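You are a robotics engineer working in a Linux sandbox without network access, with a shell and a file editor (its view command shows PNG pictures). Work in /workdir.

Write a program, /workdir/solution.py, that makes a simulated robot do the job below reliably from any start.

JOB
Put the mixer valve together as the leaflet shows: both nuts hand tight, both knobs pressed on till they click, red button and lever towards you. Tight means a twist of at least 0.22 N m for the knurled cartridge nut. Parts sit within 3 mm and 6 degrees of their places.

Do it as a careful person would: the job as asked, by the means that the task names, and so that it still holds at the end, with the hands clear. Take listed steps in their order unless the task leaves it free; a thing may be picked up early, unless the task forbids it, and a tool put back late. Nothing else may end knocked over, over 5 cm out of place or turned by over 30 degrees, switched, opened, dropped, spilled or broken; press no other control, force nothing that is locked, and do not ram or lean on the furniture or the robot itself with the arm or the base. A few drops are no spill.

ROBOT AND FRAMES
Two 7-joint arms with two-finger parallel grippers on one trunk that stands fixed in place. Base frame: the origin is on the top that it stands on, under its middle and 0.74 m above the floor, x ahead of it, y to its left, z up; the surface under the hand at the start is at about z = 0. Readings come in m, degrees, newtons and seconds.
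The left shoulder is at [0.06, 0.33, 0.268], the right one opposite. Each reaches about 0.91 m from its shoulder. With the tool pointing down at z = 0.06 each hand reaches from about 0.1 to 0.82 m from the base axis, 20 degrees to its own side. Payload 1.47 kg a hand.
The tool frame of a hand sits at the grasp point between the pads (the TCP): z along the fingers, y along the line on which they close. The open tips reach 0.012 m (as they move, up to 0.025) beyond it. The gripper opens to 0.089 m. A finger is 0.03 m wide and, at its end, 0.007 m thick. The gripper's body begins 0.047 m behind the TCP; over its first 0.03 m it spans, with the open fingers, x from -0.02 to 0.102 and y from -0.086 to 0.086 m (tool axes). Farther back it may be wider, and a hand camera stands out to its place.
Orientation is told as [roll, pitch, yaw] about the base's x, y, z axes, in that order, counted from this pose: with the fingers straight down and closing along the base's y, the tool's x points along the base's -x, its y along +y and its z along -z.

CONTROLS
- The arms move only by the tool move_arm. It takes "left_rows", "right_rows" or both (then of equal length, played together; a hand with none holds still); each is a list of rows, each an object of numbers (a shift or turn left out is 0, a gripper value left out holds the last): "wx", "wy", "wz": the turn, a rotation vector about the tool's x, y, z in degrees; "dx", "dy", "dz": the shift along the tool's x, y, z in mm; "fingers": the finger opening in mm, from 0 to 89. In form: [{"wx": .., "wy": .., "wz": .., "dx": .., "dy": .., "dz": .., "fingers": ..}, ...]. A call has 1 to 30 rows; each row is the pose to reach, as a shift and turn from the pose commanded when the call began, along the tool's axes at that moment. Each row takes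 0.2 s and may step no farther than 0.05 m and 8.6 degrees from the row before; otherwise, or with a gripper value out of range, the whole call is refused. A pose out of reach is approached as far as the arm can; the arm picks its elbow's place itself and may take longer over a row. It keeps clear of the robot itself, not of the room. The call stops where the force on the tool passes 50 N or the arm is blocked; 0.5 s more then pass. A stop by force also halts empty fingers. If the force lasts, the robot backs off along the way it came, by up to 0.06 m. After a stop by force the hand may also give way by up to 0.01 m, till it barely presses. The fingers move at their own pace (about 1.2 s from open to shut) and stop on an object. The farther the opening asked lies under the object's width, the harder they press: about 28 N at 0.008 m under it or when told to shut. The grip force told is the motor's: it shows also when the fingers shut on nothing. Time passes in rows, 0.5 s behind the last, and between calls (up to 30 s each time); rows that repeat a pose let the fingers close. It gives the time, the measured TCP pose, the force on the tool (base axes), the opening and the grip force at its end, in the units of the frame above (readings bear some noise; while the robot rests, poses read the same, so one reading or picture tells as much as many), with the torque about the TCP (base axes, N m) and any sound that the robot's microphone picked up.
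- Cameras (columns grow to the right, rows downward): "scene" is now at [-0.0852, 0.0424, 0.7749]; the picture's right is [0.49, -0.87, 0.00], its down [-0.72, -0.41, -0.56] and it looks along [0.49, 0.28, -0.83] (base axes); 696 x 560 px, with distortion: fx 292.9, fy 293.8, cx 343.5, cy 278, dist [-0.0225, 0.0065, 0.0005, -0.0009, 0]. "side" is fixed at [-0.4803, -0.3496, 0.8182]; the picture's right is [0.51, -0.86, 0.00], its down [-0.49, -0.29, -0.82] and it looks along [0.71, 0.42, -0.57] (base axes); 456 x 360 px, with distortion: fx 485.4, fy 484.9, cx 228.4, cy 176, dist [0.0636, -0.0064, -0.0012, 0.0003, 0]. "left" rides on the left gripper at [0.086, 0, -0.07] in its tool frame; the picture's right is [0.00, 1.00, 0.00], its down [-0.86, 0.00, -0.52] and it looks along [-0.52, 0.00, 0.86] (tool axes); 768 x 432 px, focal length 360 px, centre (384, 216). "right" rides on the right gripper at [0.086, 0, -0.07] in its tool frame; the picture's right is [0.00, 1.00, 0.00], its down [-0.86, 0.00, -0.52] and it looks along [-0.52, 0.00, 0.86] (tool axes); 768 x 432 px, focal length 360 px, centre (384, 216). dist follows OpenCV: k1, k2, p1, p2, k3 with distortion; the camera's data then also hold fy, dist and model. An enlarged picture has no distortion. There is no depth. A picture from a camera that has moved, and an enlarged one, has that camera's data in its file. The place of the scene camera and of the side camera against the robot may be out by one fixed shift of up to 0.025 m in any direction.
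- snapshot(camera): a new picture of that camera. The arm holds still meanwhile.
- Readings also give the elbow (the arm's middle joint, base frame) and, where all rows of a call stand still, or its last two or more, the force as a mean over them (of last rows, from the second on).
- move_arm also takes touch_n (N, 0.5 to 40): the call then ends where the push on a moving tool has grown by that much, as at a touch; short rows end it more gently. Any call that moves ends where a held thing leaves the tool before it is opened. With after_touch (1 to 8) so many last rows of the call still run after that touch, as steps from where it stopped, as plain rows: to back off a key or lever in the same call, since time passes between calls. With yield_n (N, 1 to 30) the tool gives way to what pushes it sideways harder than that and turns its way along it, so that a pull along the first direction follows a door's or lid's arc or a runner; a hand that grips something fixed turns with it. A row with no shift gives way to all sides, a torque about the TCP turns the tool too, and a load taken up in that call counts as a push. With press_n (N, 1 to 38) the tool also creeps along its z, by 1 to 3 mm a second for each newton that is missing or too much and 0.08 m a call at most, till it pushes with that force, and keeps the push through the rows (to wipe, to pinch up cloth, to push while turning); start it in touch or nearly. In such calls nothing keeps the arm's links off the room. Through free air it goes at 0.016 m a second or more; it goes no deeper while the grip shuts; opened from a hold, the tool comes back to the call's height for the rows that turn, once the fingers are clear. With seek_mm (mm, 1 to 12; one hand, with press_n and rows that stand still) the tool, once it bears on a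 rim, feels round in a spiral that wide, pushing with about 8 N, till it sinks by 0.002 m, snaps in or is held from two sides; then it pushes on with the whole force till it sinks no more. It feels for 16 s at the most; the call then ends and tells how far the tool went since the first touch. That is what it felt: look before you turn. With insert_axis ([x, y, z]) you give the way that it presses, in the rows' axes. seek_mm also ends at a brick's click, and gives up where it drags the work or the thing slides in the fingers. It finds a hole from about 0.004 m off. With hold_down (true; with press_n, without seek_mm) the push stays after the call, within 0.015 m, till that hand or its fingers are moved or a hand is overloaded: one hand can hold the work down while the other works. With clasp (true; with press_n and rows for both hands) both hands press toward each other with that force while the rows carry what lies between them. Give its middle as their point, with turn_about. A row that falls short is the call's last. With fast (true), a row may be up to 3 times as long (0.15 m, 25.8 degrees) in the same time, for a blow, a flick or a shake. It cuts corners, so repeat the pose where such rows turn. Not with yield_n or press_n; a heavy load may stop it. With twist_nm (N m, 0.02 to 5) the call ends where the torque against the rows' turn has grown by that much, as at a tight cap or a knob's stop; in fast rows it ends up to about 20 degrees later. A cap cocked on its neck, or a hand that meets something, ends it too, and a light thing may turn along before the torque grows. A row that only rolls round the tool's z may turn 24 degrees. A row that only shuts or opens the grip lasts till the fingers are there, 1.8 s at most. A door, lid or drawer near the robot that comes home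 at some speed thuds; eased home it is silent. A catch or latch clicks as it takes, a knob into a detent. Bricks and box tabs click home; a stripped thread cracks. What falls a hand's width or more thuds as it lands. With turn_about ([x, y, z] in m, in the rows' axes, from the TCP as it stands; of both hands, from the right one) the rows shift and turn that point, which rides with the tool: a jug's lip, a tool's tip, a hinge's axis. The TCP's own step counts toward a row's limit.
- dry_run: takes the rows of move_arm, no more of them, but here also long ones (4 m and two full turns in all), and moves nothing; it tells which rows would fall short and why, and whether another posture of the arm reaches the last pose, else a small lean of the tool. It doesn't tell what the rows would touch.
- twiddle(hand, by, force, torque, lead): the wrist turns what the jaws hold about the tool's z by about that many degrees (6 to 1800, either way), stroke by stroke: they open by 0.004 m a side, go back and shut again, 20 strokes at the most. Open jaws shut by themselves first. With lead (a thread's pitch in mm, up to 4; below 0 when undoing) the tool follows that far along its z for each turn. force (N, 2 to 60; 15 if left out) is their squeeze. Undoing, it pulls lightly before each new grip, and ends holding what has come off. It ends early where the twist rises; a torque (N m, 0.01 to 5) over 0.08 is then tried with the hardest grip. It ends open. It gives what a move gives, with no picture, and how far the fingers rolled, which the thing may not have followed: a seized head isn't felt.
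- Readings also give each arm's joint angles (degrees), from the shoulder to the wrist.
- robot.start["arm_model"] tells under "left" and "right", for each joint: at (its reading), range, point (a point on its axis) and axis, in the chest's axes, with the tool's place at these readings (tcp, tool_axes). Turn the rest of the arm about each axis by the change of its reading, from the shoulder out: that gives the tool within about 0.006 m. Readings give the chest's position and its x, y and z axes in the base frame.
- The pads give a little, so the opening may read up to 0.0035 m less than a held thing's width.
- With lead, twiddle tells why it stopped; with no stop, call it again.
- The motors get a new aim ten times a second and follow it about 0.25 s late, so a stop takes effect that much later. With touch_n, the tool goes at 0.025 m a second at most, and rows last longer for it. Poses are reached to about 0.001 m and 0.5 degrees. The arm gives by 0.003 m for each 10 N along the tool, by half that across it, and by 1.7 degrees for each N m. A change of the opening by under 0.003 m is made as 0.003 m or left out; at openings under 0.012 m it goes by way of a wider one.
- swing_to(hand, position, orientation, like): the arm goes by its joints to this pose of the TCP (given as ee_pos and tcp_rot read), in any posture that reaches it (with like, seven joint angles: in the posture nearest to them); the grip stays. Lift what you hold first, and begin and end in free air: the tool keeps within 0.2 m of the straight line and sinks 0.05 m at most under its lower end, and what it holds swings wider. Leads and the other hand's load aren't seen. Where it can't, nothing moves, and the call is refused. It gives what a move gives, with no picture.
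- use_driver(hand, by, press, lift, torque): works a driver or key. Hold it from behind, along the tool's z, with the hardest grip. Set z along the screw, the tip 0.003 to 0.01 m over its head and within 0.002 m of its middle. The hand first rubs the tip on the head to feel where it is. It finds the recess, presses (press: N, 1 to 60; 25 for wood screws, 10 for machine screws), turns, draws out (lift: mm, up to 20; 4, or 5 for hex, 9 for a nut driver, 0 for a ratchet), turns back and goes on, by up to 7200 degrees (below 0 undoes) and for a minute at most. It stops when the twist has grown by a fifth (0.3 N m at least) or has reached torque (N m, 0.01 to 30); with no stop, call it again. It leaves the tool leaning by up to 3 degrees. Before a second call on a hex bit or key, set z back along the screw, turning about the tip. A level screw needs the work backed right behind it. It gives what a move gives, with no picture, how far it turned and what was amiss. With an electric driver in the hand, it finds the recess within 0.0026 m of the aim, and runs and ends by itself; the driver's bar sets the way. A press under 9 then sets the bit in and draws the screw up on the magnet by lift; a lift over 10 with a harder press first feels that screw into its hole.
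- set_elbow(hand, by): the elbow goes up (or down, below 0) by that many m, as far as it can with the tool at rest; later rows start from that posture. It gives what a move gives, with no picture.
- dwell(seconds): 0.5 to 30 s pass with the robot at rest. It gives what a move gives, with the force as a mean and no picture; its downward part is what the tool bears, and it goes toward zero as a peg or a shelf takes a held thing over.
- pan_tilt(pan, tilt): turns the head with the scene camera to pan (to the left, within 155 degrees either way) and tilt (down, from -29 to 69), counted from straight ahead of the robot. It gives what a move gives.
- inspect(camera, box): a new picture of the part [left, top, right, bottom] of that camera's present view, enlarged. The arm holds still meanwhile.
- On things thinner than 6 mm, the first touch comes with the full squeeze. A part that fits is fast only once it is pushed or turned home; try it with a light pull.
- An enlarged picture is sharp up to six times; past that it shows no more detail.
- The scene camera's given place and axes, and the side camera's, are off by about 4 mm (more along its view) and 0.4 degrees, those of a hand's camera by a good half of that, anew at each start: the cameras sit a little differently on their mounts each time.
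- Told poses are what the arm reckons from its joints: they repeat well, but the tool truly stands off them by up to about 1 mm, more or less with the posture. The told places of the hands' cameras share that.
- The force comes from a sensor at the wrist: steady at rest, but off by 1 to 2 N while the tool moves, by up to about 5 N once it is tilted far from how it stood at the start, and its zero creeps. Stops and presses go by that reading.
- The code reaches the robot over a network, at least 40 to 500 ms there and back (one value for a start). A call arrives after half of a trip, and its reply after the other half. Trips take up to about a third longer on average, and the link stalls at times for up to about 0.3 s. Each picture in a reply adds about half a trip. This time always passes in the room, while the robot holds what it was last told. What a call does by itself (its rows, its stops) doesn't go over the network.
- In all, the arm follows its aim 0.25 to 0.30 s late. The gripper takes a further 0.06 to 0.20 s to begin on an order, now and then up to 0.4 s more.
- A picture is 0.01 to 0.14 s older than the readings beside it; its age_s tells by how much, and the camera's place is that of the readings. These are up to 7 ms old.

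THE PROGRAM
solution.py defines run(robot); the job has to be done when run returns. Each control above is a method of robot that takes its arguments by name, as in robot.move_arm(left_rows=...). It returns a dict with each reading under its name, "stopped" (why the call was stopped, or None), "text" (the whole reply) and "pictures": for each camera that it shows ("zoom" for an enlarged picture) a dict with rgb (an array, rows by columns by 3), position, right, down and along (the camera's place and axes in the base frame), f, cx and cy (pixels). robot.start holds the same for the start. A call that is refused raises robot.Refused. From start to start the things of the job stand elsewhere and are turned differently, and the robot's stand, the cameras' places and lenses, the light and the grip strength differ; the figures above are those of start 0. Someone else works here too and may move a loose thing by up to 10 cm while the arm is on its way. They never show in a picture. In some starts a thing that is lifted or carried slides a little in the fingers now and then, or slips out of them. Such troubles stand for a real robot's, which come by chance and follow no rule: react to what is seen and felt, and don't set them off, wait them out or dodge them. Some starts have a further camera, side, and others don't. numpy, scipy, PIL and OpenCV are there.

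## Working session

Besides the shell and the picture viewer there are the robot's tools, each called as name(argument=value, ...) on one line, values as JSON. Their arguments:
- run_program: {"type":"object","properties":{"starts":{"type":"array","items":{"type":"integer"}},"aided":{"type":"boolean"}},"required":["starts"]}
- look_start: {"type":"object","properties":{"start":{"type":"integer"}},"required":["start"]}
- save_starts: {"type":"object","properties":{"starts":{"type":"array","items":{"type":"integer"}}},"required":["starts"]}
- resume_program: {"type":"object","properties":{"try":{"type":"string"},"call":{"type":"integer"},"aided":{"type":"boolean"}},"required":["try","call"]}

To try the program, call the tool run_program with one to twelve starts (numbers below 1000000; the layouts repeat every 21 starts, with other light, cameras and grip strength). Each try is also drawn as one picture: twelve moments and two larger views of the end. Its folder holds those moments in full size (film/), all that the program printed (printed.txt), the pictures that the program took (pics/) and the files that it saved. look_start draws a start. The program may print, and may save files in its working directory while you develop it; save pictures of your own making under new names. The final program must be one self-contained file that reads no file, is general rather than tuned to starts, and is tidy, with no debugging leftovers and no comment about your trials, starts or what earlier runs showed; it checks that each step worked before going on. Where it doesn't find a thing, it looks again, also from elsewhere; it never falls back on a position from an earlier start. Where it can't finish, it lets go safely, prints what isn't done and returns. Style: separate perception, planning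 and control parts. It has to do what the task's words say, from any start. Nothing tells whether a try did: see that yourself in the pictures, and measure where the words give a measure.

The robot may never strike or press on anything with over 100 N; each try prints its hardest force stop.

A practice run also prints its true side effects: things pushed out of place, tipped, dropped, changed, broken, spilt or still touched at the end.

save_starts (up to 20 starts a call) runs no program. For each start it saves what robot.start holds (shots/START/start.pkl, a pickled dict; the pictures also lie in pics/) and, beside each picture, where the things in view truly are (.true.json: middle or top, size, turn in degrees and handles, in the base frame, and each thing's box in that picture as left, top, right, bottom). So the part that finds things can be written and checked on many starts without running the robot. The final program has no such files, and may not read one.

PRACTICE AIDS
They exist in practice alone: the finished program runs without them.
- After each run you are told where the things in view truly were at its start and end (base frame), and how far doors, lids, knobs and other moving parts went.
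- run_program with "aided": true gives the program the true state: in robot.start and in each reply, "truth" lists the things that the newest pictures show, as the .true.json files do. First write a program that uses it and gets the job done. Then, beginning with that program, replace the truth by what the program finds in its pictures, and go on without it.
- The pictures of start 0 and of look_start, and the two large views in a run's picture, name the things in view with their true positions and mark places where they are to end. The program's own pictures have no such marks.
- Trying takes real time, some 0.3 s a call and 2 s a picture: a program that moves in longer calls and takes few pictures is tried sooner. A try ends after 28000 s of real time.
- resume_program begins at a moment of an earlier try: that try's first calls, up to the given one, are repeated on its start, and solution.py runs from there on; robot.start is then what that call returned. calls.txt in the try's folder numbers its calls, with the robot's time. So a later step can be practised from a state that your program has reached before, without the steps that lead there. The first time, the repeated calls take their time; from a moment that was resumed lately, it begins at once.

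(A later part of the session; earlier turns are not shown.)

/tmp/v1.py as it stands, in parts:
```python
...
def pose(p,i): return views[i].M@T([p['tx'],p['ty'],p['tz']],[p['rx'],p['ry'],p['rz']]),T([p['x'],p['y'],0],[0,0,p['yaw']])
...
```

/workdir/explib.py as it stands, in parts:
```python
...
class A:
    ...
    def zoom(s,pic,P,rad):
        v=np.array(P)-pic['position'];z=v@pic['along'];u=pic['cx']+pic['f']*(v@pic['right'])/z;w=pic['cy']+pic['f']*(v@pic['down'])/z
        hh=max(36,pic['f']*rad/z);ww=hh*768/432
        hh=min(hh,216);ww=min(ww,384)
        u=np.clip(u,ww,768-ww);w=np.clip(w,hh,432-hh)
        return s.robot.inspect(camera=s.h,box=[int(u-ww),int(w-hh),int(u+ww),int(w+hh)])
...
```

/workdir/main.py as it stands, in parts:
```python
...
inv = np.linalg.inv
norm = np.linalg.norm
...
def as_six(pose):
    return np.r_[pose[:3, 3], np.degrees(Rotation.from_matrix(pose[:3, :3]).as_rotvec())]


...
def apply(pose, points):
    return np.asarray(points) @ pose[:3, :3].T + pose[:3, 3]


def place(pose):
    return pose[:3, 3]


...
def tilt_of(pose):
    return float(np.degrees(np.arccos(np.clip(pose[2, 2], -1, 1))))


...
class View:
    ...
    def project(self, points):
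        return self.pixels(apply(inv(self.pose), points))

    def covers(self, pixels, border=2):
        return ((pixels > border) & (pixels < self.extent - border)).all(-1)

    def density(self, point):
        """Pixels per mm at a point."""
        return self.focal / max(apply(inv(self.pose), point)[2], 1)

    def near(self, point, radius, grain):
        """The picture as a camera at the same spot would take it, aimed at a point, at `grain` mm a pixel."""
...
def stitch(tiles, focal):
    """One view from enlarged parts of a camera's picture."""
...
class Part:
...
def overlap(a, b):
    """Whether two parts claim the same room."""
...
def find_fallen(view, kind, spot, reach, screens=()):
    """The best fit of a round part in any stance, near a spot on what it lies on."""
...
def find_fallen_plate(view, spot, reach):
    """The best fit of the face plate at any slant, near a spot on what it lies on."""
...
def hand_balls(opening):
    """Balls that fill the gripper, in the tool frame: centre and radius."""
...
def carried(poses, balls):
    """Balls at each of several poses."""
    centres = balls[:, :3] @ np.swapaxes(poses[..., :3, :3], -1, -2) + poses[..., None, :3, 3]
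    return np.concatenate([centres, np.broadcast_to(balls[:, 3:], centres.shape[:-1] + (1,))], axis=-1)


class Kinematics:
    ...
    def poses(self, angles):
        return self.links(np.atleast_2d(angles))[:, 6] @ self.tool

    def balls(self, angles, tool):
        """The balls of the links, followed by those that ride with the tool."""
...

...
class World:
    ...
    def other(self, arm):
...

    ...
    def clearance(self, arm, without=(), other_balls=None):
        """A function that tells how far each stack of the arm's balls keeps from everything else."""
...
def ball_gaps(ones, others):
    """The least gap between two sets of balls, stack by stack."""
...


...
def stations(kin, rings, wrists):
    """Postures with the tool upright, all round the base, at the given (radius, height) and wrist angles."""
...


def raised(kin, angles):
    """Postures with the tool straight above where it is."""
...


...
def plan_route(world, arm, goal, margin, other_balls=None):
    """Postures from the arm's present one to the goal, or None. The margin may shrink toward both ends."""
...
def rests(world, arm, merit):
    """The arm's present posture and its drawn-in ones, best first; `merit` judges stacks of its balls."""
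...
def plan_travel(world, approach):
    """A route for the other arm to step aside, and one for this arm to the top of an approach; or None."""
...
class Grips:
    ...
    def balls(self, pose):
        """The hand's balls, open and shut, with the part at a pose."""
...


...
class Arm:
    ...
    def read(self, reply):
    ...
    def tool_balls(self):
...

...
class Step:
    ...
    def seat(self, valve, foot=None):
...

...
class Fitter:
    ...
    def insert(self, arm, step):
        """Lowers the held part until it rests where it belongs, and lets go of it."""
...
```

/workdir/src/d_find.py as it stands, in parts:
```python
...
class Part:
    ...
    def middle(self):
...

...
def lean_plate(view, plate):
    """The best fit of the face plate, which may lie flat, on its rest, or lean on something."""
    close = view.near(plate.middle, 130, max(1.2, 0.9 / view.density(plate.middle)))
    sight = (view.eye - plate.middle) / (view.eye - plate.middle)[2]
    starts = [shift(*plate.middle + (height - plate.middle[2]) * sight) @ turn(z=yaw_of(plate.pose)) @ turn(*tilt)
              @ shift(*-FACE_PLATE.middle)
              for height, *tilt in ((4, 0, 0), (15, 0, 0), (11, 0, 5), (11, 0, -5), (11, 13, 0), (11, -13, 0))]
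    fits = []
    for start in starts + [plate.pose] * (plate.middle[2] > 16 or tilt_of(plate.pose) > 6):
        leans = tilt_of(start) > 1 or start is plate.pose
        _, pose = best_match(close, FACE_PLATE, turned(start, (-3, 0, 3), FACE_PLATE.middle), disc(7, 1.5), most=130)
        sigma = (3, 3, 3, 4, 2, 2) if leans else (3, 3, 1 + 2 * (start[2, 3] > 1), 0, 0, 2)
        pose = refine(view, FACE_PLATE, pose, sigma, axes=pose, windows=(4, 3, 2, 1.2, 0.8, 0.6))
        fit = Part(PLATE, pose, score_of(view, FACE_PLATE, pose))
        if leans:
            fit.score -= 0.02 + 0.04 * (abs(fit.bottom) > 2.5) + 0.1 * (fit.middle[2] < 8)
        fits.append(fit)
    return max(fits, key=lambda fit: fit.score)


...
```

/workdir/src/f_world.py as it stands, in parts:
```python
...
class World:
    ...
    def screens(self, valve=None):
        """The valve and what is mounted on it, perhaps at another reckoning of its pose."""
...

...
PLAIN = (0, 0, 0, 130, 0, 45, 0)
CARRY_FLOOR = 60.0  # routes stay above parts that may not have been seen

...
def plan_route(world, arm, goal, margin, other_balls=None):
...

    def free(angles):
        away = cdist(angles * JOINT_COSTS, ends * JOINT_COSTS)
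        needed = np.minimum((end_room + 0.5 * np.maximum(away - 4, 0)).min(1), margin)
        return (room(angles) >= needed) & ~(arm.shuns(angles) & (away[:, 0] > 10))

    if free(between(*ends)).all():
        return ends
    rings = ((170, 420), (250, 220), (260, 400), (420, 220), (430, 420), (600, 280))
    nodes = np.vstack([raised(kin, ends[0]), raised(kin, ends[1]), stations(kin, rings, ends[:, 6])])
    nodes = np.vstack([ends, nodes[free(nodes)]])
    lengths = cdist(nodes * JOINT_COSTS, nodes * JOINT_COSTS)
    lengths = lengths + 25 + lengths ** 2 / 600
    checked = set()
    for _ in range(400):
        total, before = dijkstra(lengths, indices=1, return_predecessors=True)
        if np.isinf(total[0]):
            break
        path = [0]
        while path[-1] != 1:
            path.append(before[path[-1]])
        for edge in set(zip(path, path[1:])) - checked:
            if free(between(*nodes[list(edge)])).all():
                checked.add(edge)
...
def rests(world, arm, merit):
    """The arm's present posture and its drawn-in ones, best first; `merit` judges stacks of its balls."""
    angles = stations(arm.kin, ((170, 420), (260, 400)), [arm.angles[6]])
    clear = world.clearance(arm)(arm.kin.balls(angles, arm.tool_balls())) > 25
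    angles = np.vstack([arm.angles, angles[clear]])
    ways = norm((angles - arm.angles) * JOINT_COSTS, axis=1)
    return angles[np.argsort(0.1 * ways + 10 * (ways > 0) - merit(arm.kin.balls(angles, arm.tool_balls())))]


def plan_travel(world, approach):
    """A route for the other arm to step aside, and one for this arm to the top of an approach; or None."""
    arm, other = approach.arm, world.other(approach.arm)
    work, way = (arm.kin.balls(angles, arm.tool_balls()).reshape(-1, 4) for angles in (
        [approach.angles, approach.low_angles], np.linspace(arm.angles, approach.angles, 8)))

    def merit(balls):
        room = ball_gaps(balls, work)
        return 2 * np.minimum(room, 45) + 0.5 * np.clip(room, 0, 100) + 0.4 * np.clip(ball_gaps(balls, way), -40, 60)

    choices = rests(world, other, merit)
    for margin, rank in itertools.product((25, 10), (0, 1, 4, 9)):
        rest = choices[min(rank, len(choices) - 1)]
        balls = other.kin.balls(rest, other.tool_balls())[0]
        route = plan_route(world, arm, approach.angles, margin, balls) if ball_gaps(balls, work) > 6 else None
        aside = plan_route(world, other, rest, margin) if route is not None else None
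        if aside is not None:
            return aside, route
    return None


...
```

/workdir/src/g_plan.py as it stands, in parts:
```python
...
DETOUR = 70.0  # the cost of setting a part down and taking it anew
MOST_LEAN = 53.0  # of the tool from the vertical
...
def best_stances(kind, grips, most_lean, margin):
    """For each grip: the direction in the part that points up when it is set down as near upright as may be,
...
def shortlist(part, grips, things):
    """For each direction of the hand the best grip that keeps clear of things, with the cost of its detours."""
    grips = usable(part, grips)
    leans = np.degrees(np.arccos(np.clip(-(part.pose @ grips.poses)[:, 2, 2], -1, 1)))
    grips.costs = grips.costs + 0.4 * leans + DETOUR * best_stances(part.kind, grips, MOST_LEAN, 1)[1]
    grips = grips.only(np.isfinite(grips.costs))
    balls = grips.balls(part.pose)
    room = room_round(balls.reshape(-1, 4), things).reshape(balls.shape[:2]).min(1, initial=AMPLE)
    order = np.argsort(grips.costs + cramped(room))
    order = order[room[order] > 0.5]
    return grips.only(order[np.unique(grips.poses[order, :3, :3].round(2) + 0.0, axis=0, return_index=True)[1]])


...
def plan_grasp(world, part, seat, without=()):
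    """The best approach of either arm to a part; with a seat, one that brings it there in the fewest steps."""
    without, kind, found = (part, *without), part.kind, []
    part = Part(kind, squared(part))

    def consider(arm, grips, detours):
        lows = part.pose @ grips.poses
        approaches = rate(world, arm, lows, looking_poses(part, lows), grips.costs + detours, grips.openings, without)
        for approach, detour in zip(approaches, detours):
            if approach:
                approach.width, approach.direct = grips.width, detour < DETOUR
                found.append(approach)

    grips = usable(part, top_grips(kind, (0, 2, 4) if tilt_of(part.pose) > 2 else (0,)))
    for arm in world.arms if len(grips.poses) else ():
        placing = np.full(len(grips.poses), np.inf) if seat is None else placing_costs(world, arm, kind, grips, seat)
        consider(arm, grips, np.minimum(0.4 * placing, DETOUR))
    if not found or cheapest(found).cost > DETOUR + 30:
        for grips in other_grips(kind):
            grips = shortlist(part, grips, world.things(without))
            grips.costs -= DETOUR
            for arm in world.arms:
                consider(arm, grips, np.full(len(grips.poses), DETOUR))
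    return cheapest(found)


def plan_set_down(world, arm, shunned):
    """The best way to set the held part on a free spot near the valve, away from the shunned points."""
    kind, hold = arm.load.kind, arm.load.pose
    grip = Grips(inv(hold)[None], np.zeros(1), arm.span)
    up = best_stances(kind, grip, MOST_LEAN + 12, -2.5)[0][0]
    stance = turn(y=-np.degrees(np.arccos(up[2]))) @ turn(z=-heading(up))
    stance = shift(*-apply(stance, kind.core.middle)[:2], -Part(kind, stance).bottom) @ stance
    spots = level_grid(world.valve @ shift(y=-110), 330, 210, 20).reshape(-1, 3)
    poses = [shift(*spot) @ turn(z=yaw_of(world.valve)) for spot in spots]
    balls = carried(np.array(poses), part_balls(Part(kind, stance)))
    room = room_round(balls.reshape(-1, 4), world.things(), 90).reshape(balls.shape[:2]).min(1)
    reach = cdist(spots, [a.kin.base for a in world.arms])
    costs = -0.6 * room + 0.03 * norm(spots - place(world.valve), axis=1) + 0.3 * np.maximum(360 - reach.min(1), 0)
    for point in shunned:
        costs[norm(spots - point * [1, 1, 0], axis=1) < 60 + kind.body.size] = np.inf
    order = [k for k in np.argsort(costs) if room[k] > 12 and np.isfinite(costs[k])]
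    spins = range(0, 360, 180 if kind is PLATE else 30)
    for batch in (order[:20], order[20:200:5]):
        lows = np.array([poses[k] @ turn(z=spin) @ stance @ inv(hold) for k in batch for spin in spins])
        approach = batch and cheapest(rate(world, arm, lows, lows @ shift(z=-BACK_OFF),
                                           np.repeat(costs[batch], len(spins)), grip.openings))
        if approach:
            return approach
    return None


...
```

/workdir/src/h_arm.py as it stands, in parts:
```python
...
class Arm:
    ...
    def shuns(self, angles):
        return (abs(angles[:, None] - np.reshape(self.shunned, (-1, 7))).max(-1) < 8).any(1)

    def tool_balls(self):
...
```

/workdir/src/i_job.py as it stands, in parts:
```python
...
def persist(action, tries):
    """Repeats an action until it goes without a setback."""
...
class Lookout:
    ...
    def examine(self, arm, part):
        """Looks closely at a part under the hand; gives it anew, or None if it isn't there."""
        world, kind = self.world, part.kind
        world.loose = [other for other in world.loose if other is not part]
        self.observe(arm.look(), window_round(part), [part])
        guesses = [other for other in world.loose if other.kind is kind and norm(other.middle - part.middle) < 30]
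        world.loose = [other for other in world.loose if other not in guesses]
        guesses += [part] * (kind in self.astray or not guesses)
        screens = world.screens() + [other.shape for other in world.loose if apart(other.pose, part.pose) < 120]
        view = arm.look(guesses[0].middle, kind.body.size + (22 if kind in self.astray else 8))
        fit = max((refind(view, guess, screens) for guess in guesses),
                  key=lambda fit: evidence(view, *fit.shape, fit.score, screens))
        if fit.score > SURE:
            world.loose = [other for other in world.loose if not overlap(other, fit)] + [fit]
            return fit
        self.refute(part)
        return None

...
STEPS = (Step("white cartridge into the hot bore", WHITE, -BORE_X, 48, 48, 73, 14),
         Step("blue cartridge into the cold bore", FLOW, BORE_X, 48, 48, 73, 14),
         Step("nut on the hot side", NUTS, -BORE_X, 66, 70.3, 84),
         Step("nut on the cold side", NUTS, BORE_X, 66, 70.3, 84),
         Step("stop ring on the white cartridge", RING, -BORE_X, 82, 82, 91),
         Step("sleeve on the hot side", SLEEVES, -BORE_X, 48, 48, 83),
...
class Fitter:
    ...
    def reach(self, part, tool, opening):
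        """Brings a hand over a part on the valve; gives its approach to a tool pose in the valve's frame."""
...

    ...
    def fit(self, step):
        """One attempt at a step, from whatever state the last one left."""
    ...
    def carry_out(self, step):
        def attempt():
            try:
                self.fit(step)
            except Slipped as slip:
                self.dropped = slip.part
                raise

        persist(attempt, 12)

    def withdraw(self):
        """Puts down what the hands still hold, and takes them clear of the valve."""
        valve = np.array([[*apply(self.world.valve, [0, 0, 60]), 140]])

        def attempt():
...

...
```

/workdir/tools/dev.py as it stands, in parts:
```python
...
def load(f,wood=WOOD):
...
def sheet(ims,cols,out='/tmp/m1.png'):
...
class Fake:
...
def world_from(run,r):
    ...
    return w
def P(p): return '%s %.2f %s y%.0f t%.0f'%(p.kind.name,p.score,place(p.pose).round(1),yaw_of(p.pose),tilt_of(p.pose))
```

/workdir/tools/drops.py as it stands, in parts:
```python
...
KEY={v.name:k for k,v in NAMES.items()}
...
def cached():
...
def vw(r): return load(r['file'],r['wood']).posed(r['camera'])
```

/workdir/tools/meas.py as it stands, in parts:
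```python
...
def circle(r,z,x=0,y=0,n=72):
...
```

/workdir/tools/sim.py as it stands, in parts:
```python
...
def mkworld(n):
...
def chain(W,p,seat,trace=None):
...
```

```bash
cd /workdir; cat > /tmp/r1.py <<'E'
import sys;sys.path.insert(0,'/workdir/tools')
import sim
from sim import *
def go2(W,g):
    t=time.time();r=plan_travel(W,g);dt=time.time()-t
    if dt>3:
        o=W.other(g.arm);a=g.arm
        print('SLOW',dt,r and [len(x) for x in r],a.hand,'from',a.angles.round(),place(a.pose).round(),'to',g.angles.round(),place(g.high).round(),'other',o.angles.round(),place(o.pose).round(),'load',a.load and a.load.kind.name)
        work,way=(a.kin.balls(q,a.tool_balls()).reshape(-1,4) for q in ([g.angles,g.low_angles],np.linspace(a.angles,g.angles,8)))
        def merit(balls):
            room=ball_gaps(balls,work);return 2*np.minimum(room,45)+.5*np.clip(room,0,100)+.4*np.clip(ball_gaps(balls,way),-40,60)
        ch=rests(W,o,merit)
        for k in (0,1,4,9):
            b=o.kin.balls(ch[k],o.tool_balls())[0];t=time.time()
            r1=plan_route(W,a,g.angles,25,b);t1=time.time();r2=plan_route(W,o,ch[k],25)
            print('   ',k,ch[k].round(),'gap %.0f'%ball_gaps(b,work),r1 is not None and len(r1),'%.1f'%(t1-t),r2 is not None and len(r2),'%.1f'%(time.time()-t1))
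    if r: o=W.other(g.arm);o.angles=r[0][-1];o.pose=o.kin.poses(o.angles)[0]
    g.arm.angles=g.angles;g.arm.pose=g.high
    return ''
sim.go=go2
for n in map(int,sys.argv[1:]):
    W=mkworld(n);print(n,as_six(W.valve).round())
    for st in STEPS:
        c=[p for p in W.loose if p.kind is st.kind]
        if not c: continue
        s,k=chain(W,c[0],st.seat(W.valve));W.loose=[x for x in W.loose if x is not c[0]];W.mounted.append(Part(st.kind,st.seat(W.valve)))
E
(python3 /tmp/r1.py 1 18 > /tmp/o1 2>&1 &  python3 /tmp/r1.py 17 > /tmp/o2 2>&1; wait); cat /tmp/o1 /tmp/o2 | cut -c1-330 | sed 's/  */ /g'
```

```text
1 [ 370. -186. 0. 0. 0. -45.]
SLOW 30.01441192626953 None right from [150. -40. 0. 122. 0. 97. 137.] [-165. -200. 400.] to [ 64. 29. 0. 96. 0. 55. -11.] [321. 199. 117.] other [58. 37. 0. 75. 0. 68. 58.] [ 399. -216. 165.] load None
 0 [165. -40. 0. 122. 0. 97. 58.] gap 109 3 0.7 False 2.9
 1 [150. -40. 0. 122. 0. 97. 58.] gap 131 3 0.6 False 2.9
 4 [-90. -54. 0. 125. 0. 109. 58.] gap 97 3 0.8 False 3.9
 9 [-135. -40. 0. 122. 0. 97. 58.] gap 81 3 0.8 False 4.2
18 [ 339. 137. 0. -0. -0. -135.]
SLOW 13.313510417938232 [2, 3] right from [120. -40. 0. 122. 0. 97. -60.] [ -70. -105. 400.] to [74. 42. 0. 75. 0. 63. 89.] [236. 297. 117.] other [ 42. -22. 0. 150. -0. 52. -63.] [309. 107. 165.] load None
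 0 [105. -54. 0. 125. -0. 109. -63.] gap 48 False 3.3 2 0.0
 1 [135. -40. 0. 122. -0. 97. -63.] gap 48 False 3.0 3 0.1
 4 [ 90. -54. 0. 125. -0. 109. -63.] gap 43 False 3.2 2 0.0
 9 [-30. -54. 0. 125. -0. 109. -63.] gap 24 False 3.1 2 0.0
17 [ 262. 82. 0. -0. -0. -135.]
SLOW 29.055696487426758 [3, 4] left from [ 80. 22. 0. 108. 3. 80. 4.] [120. -81. 108.] to [138. 20. 0. 111. -6. 79. -10.] [-223. 38. 108.] other [ 135. -40. 0. 122. 0. 97. -140.] [-124. -146. 400.] load cartridge nut
 0 [ 165. -40. 0. 122. 0. 97. -140.] gap 159 False 3.2 2 0.0
 1 [ 150. -40. 0. 122. 0. 97. -140.] gap 107 False 3.2 2 0.0
 4 [-165. -40. 0. 122. 0. 97. -140.] gap 265 False 3.3 False 6.9
Traceback (most recent call last):
 File "/tmp/r1.py", line 26, in <module>
 s,k=chain(W,c[0],st.seat(W.valve));W.loose=[x for x in W.loose if x is not c[0]];W.mounted.append(Part(st.kind,st.seat(W.valve)))
 ~~~~~^^^^^^^^^^^^^^^^^^^^^^^^^
 File "/workdir/tools/sim.py", line 34, in chain
 s+=go(W,pl);hold=a.load.pose;a.load=None
 ~~^^^^^^
 File "/tmp/r1.py", line 14, in go2
 b=o.kin.balls(ch[k],o.tool_balls())[0];t=time.time()
 ~~^^^
IndexError: index 9 is out of bounds for axis 0 with size 8
```

```bash
cd /workdir; cat > /tmp/r2.py <<'E'
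import sys;sys.path.insert(0,'/workdir/tools')
from sim import *
def show(n,hand,q,oq,goal):
    W=mkworld(n);a=W.arms[hand];o=W.other(a);a.angles=np.array(q,float);o.angles=np.array(oq,float);a.opening=o.opening=45
    gaps=W.clearance(a);kin=a.kin;tool=a.tool_balls()
    print('layout',n,'ends',gaps(kin.balls([q,goal],tool)),'raised',len(raised(kin,a.angles)),gaps(kin.balls(raised(kin,a.angles),tool)),len(raised(kin,np.array(goal,float))))
    for ring in ((170, 420), (250, 220), (260, 400), (420, 220), (430, 420), (600, 280)):
        S=stations(kin,[ring],[q[6]]);print(ring,' '.join('%3.0f'%g for g in gaps(kin.balls(S,tool))) if len(S) else None)
print(' '*10,' '.join('%3d'%g for g in range(-165,166,15)))
show(1,0,[58,37,0,75,0,68,58],[150,-40,0,122,0,97,137],[165,-40,0,122,0,97,58])
show(18,1,[120,-40,0,122,0,97,-60],[105,-54,0,125,0,109,-63],[74,42,0,75,0,63,89])
show(17,0,[80,22,0,108,3,80,4],[165,-40,0,122,0,97,-140],[138,20,0,111,-6,79,-10])
E
python3 /tmp/r2.py
```

```text
           -165 -150 -135 -120 -105 -90 -75 -60 -45 -30 -15   0  15  30  45  60  75  90 105 120 135 150 165
layout 1 ends [44. 44.] raised 2 [44. 44.] 2
(170, 420)  44  44  44  44  44  44  23   8  -7 -19 -15   4  37  44  44  44  17 -14 -31 -34 -23 -16   4
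(250, 220)  44  44  44  44  44  -6 -47 -70 -87 -96 -84 -52  -3  44  44  44  32   8  -4  -6   7  13  31
(260, 400)  44  44  44  44  44 -13 -55 -79 -97 -106 -93 -59  -8  44  44  44  44  28  16   7  20  41  44
(420, 220)  44  44  44  44 -35 -126 -187 -195 -194 -199 -178 -172 -88 -12  44  44  44  38 -11 -46   7  44  44
(430, 420)  44  44  44  44 -40 -133 -196 -196 -204 -191 -187 -180 -93  15  44  44  44  44  -5 -47 -19  44  44
(600, 280)  44  44  44  13 -125 -200 -194 -194 -201 -194 -202 -200 -178 -29  44  44 -23 -28 -17 -43  -2  44  44
layout 18 ends [19.26 44.  ] raised 2 [21.23 25.84] 2
(170, 420)  44  44  44  44  44  18  -1  -4   8  20  35  44  44  44  44  44  29  -2 -19 -21 -11  -4  17
(250, 220)  44  44  44  44  10 -39 -70 -81 -72 -58 -34   5  22  20  44  44  44  -0   8   9  20  26  43
(260, 400)  44  44  44  44   5 -46 -79 -91 -82 -67 -43  -0  44  44  44  44  44  19  10  19  44  44  44
(420, 220)  44  44  44  29 -75 -159 -172 -205 -198 -205 -179 -113 -27 -18  44  44  44 -18 -11 -46   7  44  44
(430, 420)  44  44  44  27 -80 -166 -175 -197 -192 -197 -184 -120 -30  44  44  44   4 -32 -10 -47 -19  44  44
(600, 280)  44  44  44 -17 -165 -196 -190 -197 -195 -181 -201 -200 -115 -13  44  44  44 -58 -59 -34  -2  44  44
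layout 17 ends [37.82 24.38] raised 3 [ 44.    12.32 -19.79] 3
(170, 420)  44  44  44  44  44  44  44  44  44  44  44  44  44  44  44  44  44  44  44  44  44  44  44
(250, 220)  44  44  44  44  44  44  44  44  44  44  44  44  44  44  44  44  44  44 -24  19  44  44  44
(260, 400)  44  44  44  44  44  44  44  44  44  44  44  44  44  44  44  44  44  44   5  -7  44  44  44
(420, 220)  44  44  44  44  44  44  44  44  44  44  44  44  44  44  44  44  44  44 -25 -46   7  44  44
(430, 420)  44  44  44  44  44  44  44  44  44  44  44  44  44  44  44  44  44  44   2 -47 -19  44  44
(600, 280)  44  44  44  44  44  44  44  44  44  44  44  44  44  -2 -14   8 -47 -19  -9 -39  -2  44  44
```

```bash
cd /workdir; python3 - <<'E'
import sys;sys.path.insert(0,'/workdir/tools')
from sim import *
k=mkworld(0).arms[0].kin
for ring in ((170,420),(260,400),(190,580),(200,540),(230,560),(250,600),(330,500),(160,560)):
    S=stations(k,[ring],[0]) 
    print(ring,S[0] if len(S) else None)
E
```

```text
(170, 420) [-165.    -53.82    0.    125.11    0.    108.71    0.  ]
(260, 400) [-165.    -39.58    0.    122.46    0.     97.12    0.  ]
(190, 580) [-165.    -29.82    0.     80.15    0.    129.66    0.  ]
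(200, 540) [-165.    -34.86    0.     92.64    0.    122.22    0.  ]
(230, 560) [-165.    -27.39    0.     83.74    0.    123.64    0.  ]
(250, 600) [-165.    -16.73    0.     65.81    0.    130.91    0.  ]
(330, 500) [-165.    -18.83    0.     89.92    0.    108.91    0.  ]
(160, 560) [-165.    -37.32    0.     88.85    0.    128.47    0.  ]
```

```bash
cd /workdir; python3 - <<'E'
def sub(f,a,b,n=1):
    s=open(f).read();assert s.count(a)>=1,(f,a);open(f,'w').write(s.replace(a,b) if n==0 else s.replace(a,b,n))
f='src/f_world.py'
sub(f,"    rings = ((170, 420), (250, 220), (260, 400), (420, 220), (430, 420), (600, 280))\n","")
sub(f,"stations(kin, rings, ends[:, 6])","stations(kin, DRAWN_IN + STRETCHED, ends[:, 6])")
sub(f,"stations(arm.kin, ((170, 420), (260, 400)), [arm.angles[6]])","stations(arm.kin, DRAWN_IN, [arm.angles[6]])")
sub(f,"CARRY_FLOOR =","DRAWN_IN = ((170, 420), (260, 400), (200, 630))  # radius and height of the tool\nSTRETCHED = ((300, 220), (420, 220), (430, 420), (600, 280))\nCARRY_FLOOR =")
sub(f,"    for _ in range(400):\n        total","    for _ in range(200):\n        total")
sub(f,'''    choices = rests(world, other, merit)
    for margin, rank in itertools.product((25, 10), (0, 1, 4, 9)):
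        rest = choices[min(rank, len(choices) - 1)]
''','''    choices = []
    for rest in rests(world, other, merit):
        if len(choices) < 5 and all(abs(rest - chosen).max() > 35 for chosen in choices):
            choices.append(rest)
    for margin, rest in itertools.product((25, 10), choices):
''')
E
(python3 tools/sim.py 0 1 2 3 4 5 6 7 8 9 > /tmp/o1 2>&1 &  python3 tools/sim.py 10 11 12 13 14 15 16 17 18 19 > /tmp/o2 2>&1; wait); cat /tmp/o1 /tmp/o2 | cut -c1-230 | grep "NO\|route"
```

```text
17 cartridge nut  [t0 l r370 c121 w35 lean30 q3 0 q5 3 q6 65 1.2s]NOROUTE(route 19s) ->lean30 [t0 l r363 c54 w35 lean0 q3 0 q5 0 q6 25 0.2s]
```

```bash
cd /workdir; sed -i 's/for k in (0,1,4,9):/for k in [k for k in (0,1,4,9) if k<len(ch)]:/' /tmp/r1.py; python3 /tmp/r1.py 17 | cut -c1-330 | sed 's/  */ /g'; python3 - <<'E'
import sys;sys.path.insert(0,'/workdir/tools')
from sim import *
W=mkworld(17);print([P(p) for p in W.loose]);print(as_six(W.leaflet),[a.angles for a in W.arms])
E
```

```text
17 [ 262. 82. 0. -0. -0. -135.]
SLOW 18.653661251068115 None left from [ 80. 22. 0. 108. 3. 80. 4.] [120. -81. 108.] to [138. 20. 0. 111. -6. 79. -10.] [-223. 38. 108.] other [ 75. -17. 0. 57. 0. 140. -140.] [ 112. -137. 630.] load cartridge nut
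 0 [ 75. -17. 0. 57. 0. 140. -140.] gap 231 False 1.8 2 0.0
 1 [ 75. -17. 0. 57. 0. 140. -140.] gap 231 False 1.7 2 0.0
 4 [ 120. -17. 0. 57. 0. 140. -140.] gap 214 False 1.7 2 0.0
 9 [ 60. -17. 0. 57. 0. 140. -140.] gap 234 False 1.9 2 0.0
['white cartridge 0.00 [ 108. -136.    0.] y18 t0', 'sleeve 0.00 [420. 292.   0.] y45 t0', 'blue cartridge 0.00 [370. 265.   0.] y-76 t0', 'sleeve 0.00 [300.   3.   0.] y144 t0', 'stop ring 0.00 [441. 143.   0.] y122 t0', 'face plate 0.00 [173. 197.  12.] y53 t0', 'cartridge nut 0.00 [108. -37.   0.] y179 t0', 'temperature knob 0.00 [533.5 276.    0. ] y-90 t0', 'cartridge nut 0.00 [ 222. -204.    0.] y175 t0', 'lever knob 0.00 [-33.7  97.6   0. ] y-38 t0']
[ 486.  -51.    0.   -0.   -0. -127.] [array([  57.1,  -24.1,  -19.3,  114.6,   -7.7,   88.2, -140.5]), array([  55.7,  -22.5,  -18.5,  122.6,   -7.1,   78.9, -140.1])]
```

```bash
cd /workdir; python3 - <<'E'
def sub(f,a,b,n=1):
    s=open(f).read();assert s.count(a)>=1,(f,a);open(f,'w').write(s.replace(a,b) if n==0 else s.replace(a,b,n))
sub('src/g_plan.py','''    costs = -0.6 * room + 0.03 * norm(spots - place(world.valve), axis=1) + 0.3 * np.maximum(360 - reach.min(1), 0)
''','''    costs = -0.6 * room + 0.03 * norm(spots - place(world.valve), axis=1) + 0.3 * np.maximum(360 - reach.min(1), 0)
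    costs += 0.4 * np.maximum(200 - spots[:, 0], 0)  # beside the trunk the arms are hemmed in
''')
sub('src/h_arm.py','''        return (abs(angles[:, None] - np.reshape(self.shunned, (-1, 7))).max(-1) < 8).any(1)
''','''        return (cdist(angles * JOINT_COSTS, np.reshape(self.shunned, (-1, 7)) * JOINT_COSTS) < 12).any(1)
''')
sub('src/f_world.py',"(away[:, 0] > 10)","(away[:, 0] > 24)")
sub('src/i_job.py','''        def attempt():
            try:
                self.fit(step)
''','''        def attempt():
            for arm in self.world.arms:
                del arm.shunned[:-3]
            try:
                self.fit(step)
''')
sub('src/i_job.py','''                raise

        persist(attempt, 12)
''','''                raise

        persist(attempt, 12)
        for arm in self.world.arms:
            arm.shunned.clear()
''')
E
cat > /tmp/r3.py <<'E'
import sys;sys.path.insert(0,'/workdir/tools')
from sim import *
from drops import cached,vw,KEY
part=int(sys.argv[1]);sel=[int(x) for x in sys.argv[2:]]
F=pickle.load(open('/tmp/fits%d.pkl'%part,'rb')) if os.path.exists('/tmp/fits%d.pkl'%part) else {}
for i,d in enumerate(cached()):
    if i%2!=part or (sel and i not in sel): continue
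    k=d['kind'];v=vw(d['near']);c=d['c'];W=world_from(d['run'],d['near'])
    if i not in F:
        spot=c*[1,1,0]
        b=find_fallen(v,k,spot+[5,-4,0],18,W.screens()) if k is not PLATE else find_fallen_plate(v,spot+[8,-6,0],36)
        F[i]=(b.pose,b.score);pickle.dump(F,open('/tmp/fits%d.pkl'%part,'wb'))
    p=Part(k,*F[i]);W.loose=[x for x in W.loose if not overlap(x,p)]+[p]
    st=[s for s in STEPS if s.kind is k][0]
    s,n=chain(W,p,st.seat(W.valve))
    import re
    if not sel: s=re.sub(r' q3 0| q5 \S+ q6 \S+| \S+s(?=\])| r\d+','',s)
    if n or k is PLATE: print(i,KEY[k.name],'e%.0f'%norm(p.middle-c),'' if k is not PLATE else '%.2f t%d'%(p.score,d['t']['tilt']),s,flush=True)
E
(python3 /tmp/r3.py 0 > /tmp/o1 2>&1 &  python3 /tmp/r3.py 1 > /tmp/o2 2>&1; wait); cat /tmp/o1 /tmp/o2 | cut -c1-230
```

```text
4 ring e1   NO GRASP
6 white e1   [t90 r c169 w24 lean0] ->lean0 [t90 r c144 w24 lean0] ->lean0 [t90 r c144 w24 lean0] ->lean0 [t90 r c144 w24 lean0] ->lean0 [t90 r c144 w24 lean0] ->lean0 LOOP
8 blue e1   [t90 l c147 w18 lean47] ->lean45 [t0 l c40 w18 lean0]
12 sleeve e1   [t90 l c111 w42 lean47] ->lean45 [t0 l c33 w42 lean0]
14 lever e18   NO GRASP
16 white e0   [t90 l c182 w62 lean0] ->lean0 [t90 l c142 w18 lean45] ->lean45 [t0 l c39 w18 lean0]
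20 lever e1   [t180 r c218 w41 lean0] ->lean0 [t180 r c216 w41 lean0] ->lean0 [t180 r c216 w41 lean0] ->lean0 [t180 r c216 w41 lean0] ->lean0 [t180 r c216 w41 lean0] ->lean0 LOOP
22 white e1   [t90 r c163 w24 lean0] ->lean0 [t90 l c146 w18 lean45] ->lean45 [t0 l c39 w18 lean0]
26 white e10   [t90 r c161 w24 lean0] ->lean0 [t90 r c145 w24 lean0] ->lean0 [t90 r c145 w24 lean0] ->lean0 [t90 r c145 w24 lean0] ->lean0 [t90 r c145 w24 lean0] ->lean0 LOOP
30 lever e2   [t164 r c238 w41 lean1] ->lean15 [t180 r c216 w41 lean0] ->lean0 [t180 r c215 w41 lean0] ->lean0 [t180 r c215 w41 lean0] ->lean0 [t180 r c215 w41 lean0] ->lean0 LOOP
32 white e1   [t90 r c165 w62 lean0] ->lean0 [t90 r c162 w24 lean0] ->lean0 [t90 r c146 w24 lean0] ->lean0 [t90 r c146 w24 lean0] ->lean0 [t90 r c146 w24 lean0] ->lean0 LOOP
36 lever e2   [t90 l c144 w41 lean1] ->lean0 [t90 l c142 w41 lean0] ->lean0 [t90 l c142 w41 lean0] ->lean0 [t90 l c142 w41 lean0] ->lean0 [t90 l c142 w41 lean0] ->lean0 LOOP
38 white e1   [t90 l c146 w24 lean0] ->lean0 [t90 l c143 w24 lean0] ->lean0 [t90 l c143 w24 lean0] ->lean0 [t90 l c143 w24 lean0] ->lean0 [t90 l c143 w24 lean0] ->lean0 LOOP
40 temperature e1   [t90 l c176 w41 lean7] ->lean0 [t90 l c144 w41 lean0] ->lean0 [t90 l c144 w41 lean0] ->lean0 [t90 l c144 w41 lean0] ->lean0 [t90 l c144 w41 lean0] ->lean0 LOOP
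42 blue e1   [t90 l c162 w24 lean0] ->lean0 [t90 l c144 w24 lean0] ->lean0 [t90 l c144 w24 lean0] ->lean0 [t90 l c144 w24 lean0] ->lean0 [t90 l c144 w24 lean0] ->lean0 LOOP
44 nut e1   [t180 r c303 w35 lean30] ->lean30 [t180 r c247 w35 lean30] ->lean30 [t180 r c238 w35 lean30] ->lean30 [t180 r c238 w35 lean30] ->lean30 [t180 r c240 w35 lean30] ->lean30 LOOP
46 sleeve e0   [t0 r c98 w42 lean15] ->lean15 [t0 r c22 w42 lean0]
Traceback (most recent call last):
  File "/tmp/r3.py", line 11, in <module>
    b=find_fallen(v,k,spot+[5,-4,0],18,W.screens()) if k is not PLATE else find_fallen_plate(v,spot+[8,-6,0],36)
                                                                           ~~~~~~~~~~~~~~~~~^^^^^^^^^^^^^^^^^^^^
  File "/workdir/main.py", line 888, in find_fallen_plate
    return max((lean_plate(view, lean_plate(view, fit)) for fit in fits[:3]), key=lambda fit: fit.score)
  File "/workdir/main.py", line 888, in <genexpr>
    return max((lean_plate(view, lean_plate(view, fit)) for fit in fits[:3]), key=lambda fit: fit.score)
                                 ~~~~~~~~~~^^^^^^^^^^^
  File "/workdir/main.py", line 764, in lean_plate
    for start in starts + [plate.pose] * (plate.middle[2] > 16 or tilt_of(plate.pose) > 6):
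                          ~~~~~~~~~~~~~^~~~~~~~~~~~~~~~~~~~~~~~~~~~~~~~~~~~~~~~~~~~~~~~~~~
TypeError: can't multiply sequence by non-int of type 'numpy.bool'
1 temperature e2   [t179 r c219 w41 lean14] ->lean15 [t180 r c216 w41 lean45] ->lean45 [t90 l c165 w41 lean0] ->lean0 [t90 l c140 w41 lean0] ->lean0 [t90 l c140 w41 lean0] ->lean0 LOOP
3 blue e1   [t90 l c193 w62 lean0] ->lean0 [t90 l c157 w24 lean0] ->lean0 [t90 l c141 w24 lean0] ->lean0 [t90 l c141 w24 lean0] ->lean0 [t90 l c141 w24 lean0] ->lean0 LOOP
Traceback (most recent call last):
  File "/tmp/r3.py", line 11, in <module>
    b=find_fallen(v,k,spot+[5,-4,0],18,W.screens()) if k is not PLATE else find_fallen_plate(v,spot+[8,-6,0],36)
                                                                           ~~~~~~~~~~~~~~~~~^^^^^^^^^^^^^^^^^^^^
  File "/workdir/main.py", line 888, in find_fallen_plate
    return max((lean_plate(view, lean_plate(view, fit)) for fit in fits[:3]), key=lambda fit: fit.score)
  File "/workdir/main.py", line 888, in <genexpr>
    return max((lean_plate(view, lean_plate(view, fit)) for fit in fits[:3]), key=lambda fit: fit.score)
                                 ~~~~~~~~~~^^^^^^^^^^^
  File "/workdir/main.py", line 764, in lean_plate
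    for start in starts + [plate.pose] * (plate.middle[2] > 16 or tilt_of(plate.pose) > 6):
                          ~~~~~~~~~~~~~^~~~~~~~~~~~~~~~~~~~~~~~~~~~~~~~~~~~~~~~~~~~~~~~~~~
TypeError: can't multiply sequence by non-int of type 'numpy.bool'
```

```bash
cd /workdir; python3 - <<'E'
def sub(f,a,b,n=1):
    s=open(f).read();assert s.count(a)>=1,(f,a);open(f,'w').write(s.replace(a,b) if n==0 else s.replace(a,b,n))
sub('src/d_find.py',"    for start in starts + [plate.pose] * (plate.middle[2] > 16 or tilt_of(plate.pose) > 6):\n",
"    if plate.middle[2] > 16 or tilt_of(plate.pose) > 6:\n        starts.append(plate.pose)\n    for start in starts:\n")
sub('src/d_find.py',"    fits = []\n    if plate.middle[2] > 16 or tilt_of(plate.pose) > 6:\n        starts.append(plate.pose)\n","    if plate.middle[2] > 16 or tilt_of(plate.pose) > 6:\n        starts.append(plate.pose)\n    fits = []\n")
sub('src/g_plan.py',"0.4 * leans + DETOUR * best_stances(part.kind, grips, MOST_LEAN, 1)[1]","0.4 * leans + 3 * DETOUR * (best_stances(part.kind, grips, MOST_LEAN, 1)[1] - 1)")
sub('src/g_plan.py',"            grips.costs -= DETOUR\n","")
sub('src/g_plan.py',"with the cost of its detours.","with the cost of further detours.")
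sub('src/i_job.py',"        guesses += [part] * (kind in self.astray or not guesses)\n","        if kind in self.astray or not guesses:\n            guesses.append(part)\n")
E
(python3 /tmp/r3.py 0 > /tmp/o1 2>&1 &  python3 /tmp/r3.py 1 > /tmp/o2 2>&1; wait); cat /tmp/o1 /tmp/o2 | sed 's/ ->lean/>/g; s/ lean/ L/g' | cut -c1-200
```

```text
4 ring e1   NO GRASP
6 white e1   [t90 r c309 w24 L0]>0 [t90 r c284 w24 L0]>0 [t90 r c284 w24 L0]>0 [t90 r c284 w24 L0]>0 [t90 r c284 w24 L0]>0 LOOP
8 blue e1   [t90 l c147 w18 L47]>45 [t0 l c40 w18 L0]
12 sleeve e1   [t90 l c111 w42 L47]>45 [t0 l c33 w42 L0]
14 lever e18   NO GRASP
16 white e0   [t90 l c322 w62 L0]>0 [t90 l c142 w18 L45]>45 [t0 l c39 w18 L0]
20 lever e1   [t180 l c365 w41 L45]>45 [t90 l c294 w41 L30]>30 [t90 l c293 w41 L30]>30 [t90 l c293 w41 L30]>30 [t90 l c293 w41 L30]>30 LOOP
22 white e1   [t90 l c177 w18 L45]>45 [t0 l c39 w18 L0]
26 white e10   [t90 r c301 w24 L0]>0 [t90 r c285 w24 L0]>0 [t90 r c285 w24 L0]>0 [t90 r c285 w24 L0]>0 [t90 r c285 w24 L0]>0 LOOP
30 lever e2   [t164 r c518 w41 L1]>15 [t180 r c359 w41 L45]>45 [t90 r c296 w41 L30]>30 [t90 r c294 w41 L30]>30 [t90 r c294 w41 L30]>30 LOOP
32 white e1   [t90 r c305 w62 L0]>0 [t90 r c302 w24 L0]>0 [t90 r c286 w24 L0]>0 [t90 r c286 w24 L0]>0 [t90 r c286 w24 L0]>0 LOOP
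36 lever e2   [t90 l c284 w41 L1]>0 [t90 l c282 w41 L0]>0 [t90 l c282 w41 L0]>0 [t90 l c282 w41 L0]>0 [t90 l c282 w41 L0]>0 LOOP
38 white e1   [t90 l c286 w24 L0]>0 [t90 l c179 w18 L47 q3 -35]>45 [t0 r c40 w18 L0]
40 temperature e1   [t90 l c316 w41 L7]>0 [t90 l c284 w41 L0]>0 [t90 l c284 w41 L0]>0 [t90 l c284 w41 L0]>0 [t90 l c284 w41 L0]>0 LOOP
42 blue e1   [t90 l c302 w24 L0]>0 [t90 l c284 w24 L0]>0 [t90 l c284 w24 L0]>0 [t90 l c284 w24 L0]>0 [t90 l c284 w24 L0]>0 LOOP
44 nut e1   [t180 r c583 w35 L30]>30 [t180 r c527 w35 L30]>30 [t180 r c518 w35 L30]>30 [t180 r c518 w35 L30]>30 [t180 r c520 w35 L30]>30 LOOP
46 sleeve e0   [t0 r c98 w42 L15]>15 [t0 r c22 w42 L0]
48 plate e2 0.81 t24  [t24 r c58 w56 L24]
50 nut e1   [t146 l c555 w35 L29]>15 [t180 l c497 w35 L0]>0 [t180 l c497 w35 L0]>0 [t180 l c497 w35 L0]>0 [t180 l c497 w35 L0]>0 LOOP
52 lever e0   [t90 r c333 w29 L9]>0 [t90 r c305 w29 L0]>0 [t90 r c305 w29 L0]>0 [t90 r c305 w29 L0]>0 [t90 r c305 w29 L0]>0 LOOP
54 plate e1 0.78 t4  [t4 l c17 w56 L4]
62 white e1   [t90 l c330 w62 L0]>0 [t90 l c165 w18 L45 q3 -35]>45 [t0 l c36 w18 L0]
64 blue e1   [t91 r c290 w24 L15]>0 [t90 r c285 w24 L0]>0 [t90 r c285 w24 L0]>0 [t90 r c285 w24 L0]>0 [t90 r c285 w24 L0]>0 LOOP
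1 temperature e2   [t179 l c363 w41 L44]>45 [t90 l c294 w41 L30]>30 [t90 l c293 w41 L30]>30 [t90 l c293 w41 L30]>30 [t90 l c293 w41 L30]>30 LOOP
3 blue e1   [t90 l c333 w62 L0]>0 [t90 l c297 w24 L0]>0 [t90 l c281 w24 L0]>0 [t90 l c281 w24 L0]>0 [t90 l c281 w24 L0]>0 LOOP
5 plate e1 0.93 t10  [t9 l c54 w56 L9]
7 nut e0   [t180 l c501 w35 L0]>0 [t180 l c499 w35 L0]>0 [t180 l c498 w35 L0]>0 [t180 l c498 w35 L0]>0 [t180 l c498 w35 L0]>0 LOOP
9 lever e1   [t180 l c360 w41 L45]>45 [t90 l c294 w41 L30]>30 [t90 l c288 w41 L15]>15 [t90 l c287 w41 L15]>15 [t90 l c287 w41 L15]>15 LOOP
13 blue e1   [t90 r c286 w24 L0]>0 [t90 r c285 w24 L0]>0 [t90 r c285 w24 L0]>0 [t90 r c285 w24 L0]>0 [t90 r c285 w24 L0]>0 LOOP
17 temperature e0   [t90 l c290 w41 L9]>0 [t90 l c285 w41 L0]>0 [t90 l c284 w41 L0]>0 [t90 l c284 w41 L0]>0 [t90 l c284 w41 L0]>0 LOOP
19 blue e0   [t90 r c305 w24 L0]>0 [t90 r c295 w24 L0]>0 [t90 r c288 w24 L0]>0 [t90 r c288 w24 L0]>0 [t90 r c288 w24 L0]>0 LOOP
21 ring e1   [t90 r c332 w9 L0]>0 [t90 r c305 w9 L0]>0 [t90 r c305 w9 L0]>0 [t90 r c305 w9 L0]>0 [t90 r c305 w9 L0]>0 LOOP
23 nut e1   [t180 r c532 w35 L0]>0 [t180 r c498 w35 L0]>0 [t180 r c497 w35 L0]>0 [t180 r c497 w35 L0]>0 [t180 r c497 w35 L0]>0 LOOP
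25 blue e1   [t90 r c321 w24 L0]>0 [t90 r c281 w24 L0]>0 [t90 r c281 w24 L0]>0 [t90 r c281 w24 L0]>0 [t90 r c281 w24 L0]>0 LOOP
27 nut e2   [t91 r c291 w35 L15]>0 [t90 r c285 w35 L0]>0 [t90 r c285 w35 L0]>0 [t90 r c285 w35 L0]>0 [t90 r c285 w35 L0]>0 LOOP
29 sleeve e0   [t90 r c336 w45 L0]>0 [t90 l c118 w42 L45]>45 [t0 l c31 w42 L0]
31 ring e4   [t0 r c156 w30 L15]>15 [t0 r c18 w30 L0]
35 blue e1   [t90 r c297 w24 L0]>0 [t90 r c286 w24 L0]>0 [t90 r c286 w24 L0]>0 [t90 r c286 w24 L0]>0 [t90 r c286 w24 L0]>0 LOOP
37 ring e1   NO GRASP
45 temperature e0   [t0 r c109 w41 L0]>0 [t0 r c31 w41 L0]
47 blue e1   [t90 l c321 w62 L0]>0 [t90 l c299 w24 L0]>0 [t90 l c282 w24 L0]>0 [t90 l c282 w24 L0]>0 [t90 l c282 w24 L0]>0 LOOP
49 white e1   [t90 r c326 w62 L0]>0 [t90 r c306 w24 L0]>0 [t90 r c290 w24 L0]>0 [t90 r c290 w24 L0]>0 [t90 r c290 w24 L0]>0 LOOP
51 sleeve e3   [t91 r c167 w42 L51]>45 [t0 l c38 w42 L0]
55 white e1   [t90 r c367 w24 L21]>15 [t90 r c293 w24 L0]>0 [t90 r c290 w24 L0]>0 [t90 r c290 w24 L0]>0 [t90 r c290 w24 L0]>0 LOOP
57 temperature e2   [t179 l c357 w41 L44]>45 [t90 l c294 w41 L30]>30 [t90 l c288 w41 L15]>15 [t90 l c287 w41 L15]>15 [t90 l c287 w41 L15]>15 LOOP
59 blue e1   [t90 l c332 w24 L0]>0 [t90 l c138 w18 L45]>45 [t0 l c36 w18 L0]
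61 plate e1 0.82 t5  [t6 r c33 w56 L6]
63 nut e1   [t90 r c343 w35 L30]>0 [t90 r c285 w35 L0]>0 [t90 r c285 w35 L0]>0 [t90 r c285 w35 L0]>0 [t90 r c285 w35 L0]>0 LOOP
```

```bash
cd /workdir; cat > /tmp/h1.py <<'E'
import sys;sys.path.insert(0,'/workdir/tools')
from dev import *
ims=[]
# pictures in which a hand is seen from the side by the other hand's camera or the scene camera
for run in sorted(os.listdir('runs')):
    if not run.startswith('018'): continue
    for r in pickle.load(open(f'runs/{run}/rec.pkl','rb')):
        if r['tag'] not in('far','near'): continue
        W=world_from(run,r);o=[a for a in W.arms if a.hand!=r['hand']][0]
        pt=apply(o.pose,[0,0,-90]);cam=r['camera'];loc=apply(inv(cam),pt)
        if loc[2]>100 and abs(loc[0]/loc[2])<.85 and abs(loc[1]/loc[2])<.5:
            d=(place(cam)-pt);side=abs(d@o.pose[:3,1])/norm(d);print(run,r['tag'],r['n'],round(side,2),round(norm(d)))
E
python3 /tmp/h1.py | sort -k4 -r | head -5; ls runs/018_start21/film | head -20
```

```text
00_0s.png
01_19s.png
02_37s.png
03_56s.png
04_75s.png
05_94s.png
06_106s.png
07_125s.png
08_149s.png
09_177s.png
10_211s.png
11_234s.png
```

```bash
cd /workdir; cat > /tmp/h2.py <<'E'
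import sys;sys.path.insert(0,'/workdir/tools')
from dev import *
c=[]
for d in sorted(glob.glob('runs/01[58]_start*')):
    n=int(d.split('start')[1])
    if n%21==20 or not glob.glob(d+'/pics/*zoom.png'): continue
    rb=Fake(n);tiles=[load(f) for f in sorted(glob.glob(d+'/pics/*zoom.png'))[:9]]
    if n>20: continue
    for h in('left','right'):
        a=Arm(rb,h);pt=apply(a.pose,[0,0,-90]);e=tiles[0].eye-pt
        c.append((abs(e@a.pose[:3,1])/norm(e),d,a,tiles,pt))
c.sort(key=lambda x:-x[0]);ims=[]
for s,d,a,tiles,pt in c:
    v=stitch(tiles,tiles[4].focal)
    if not v.covers(v.project(pt),100): continue
    v=v.near(pt,150,300/480);im=v.rgb[:,:,::-1].copy()
    for b in carried(a.pose,hand_balls(89))[:9]:
        cv2.circle(im,tuple(v.project(b[:3]).astype(int).tolist()),int(b[3]*v.density(b[:3])),(0,255,0),1,cv2.LINE_AA)
    cv2.putText(im,'%.2f'%s,(4,14),0,.5,(255,255,0),1);ims.append(im)
    if len(ims)==3: break
sheet(ims,3)
E
python3 /tmp/h2.py
```

```text
(no output)
```

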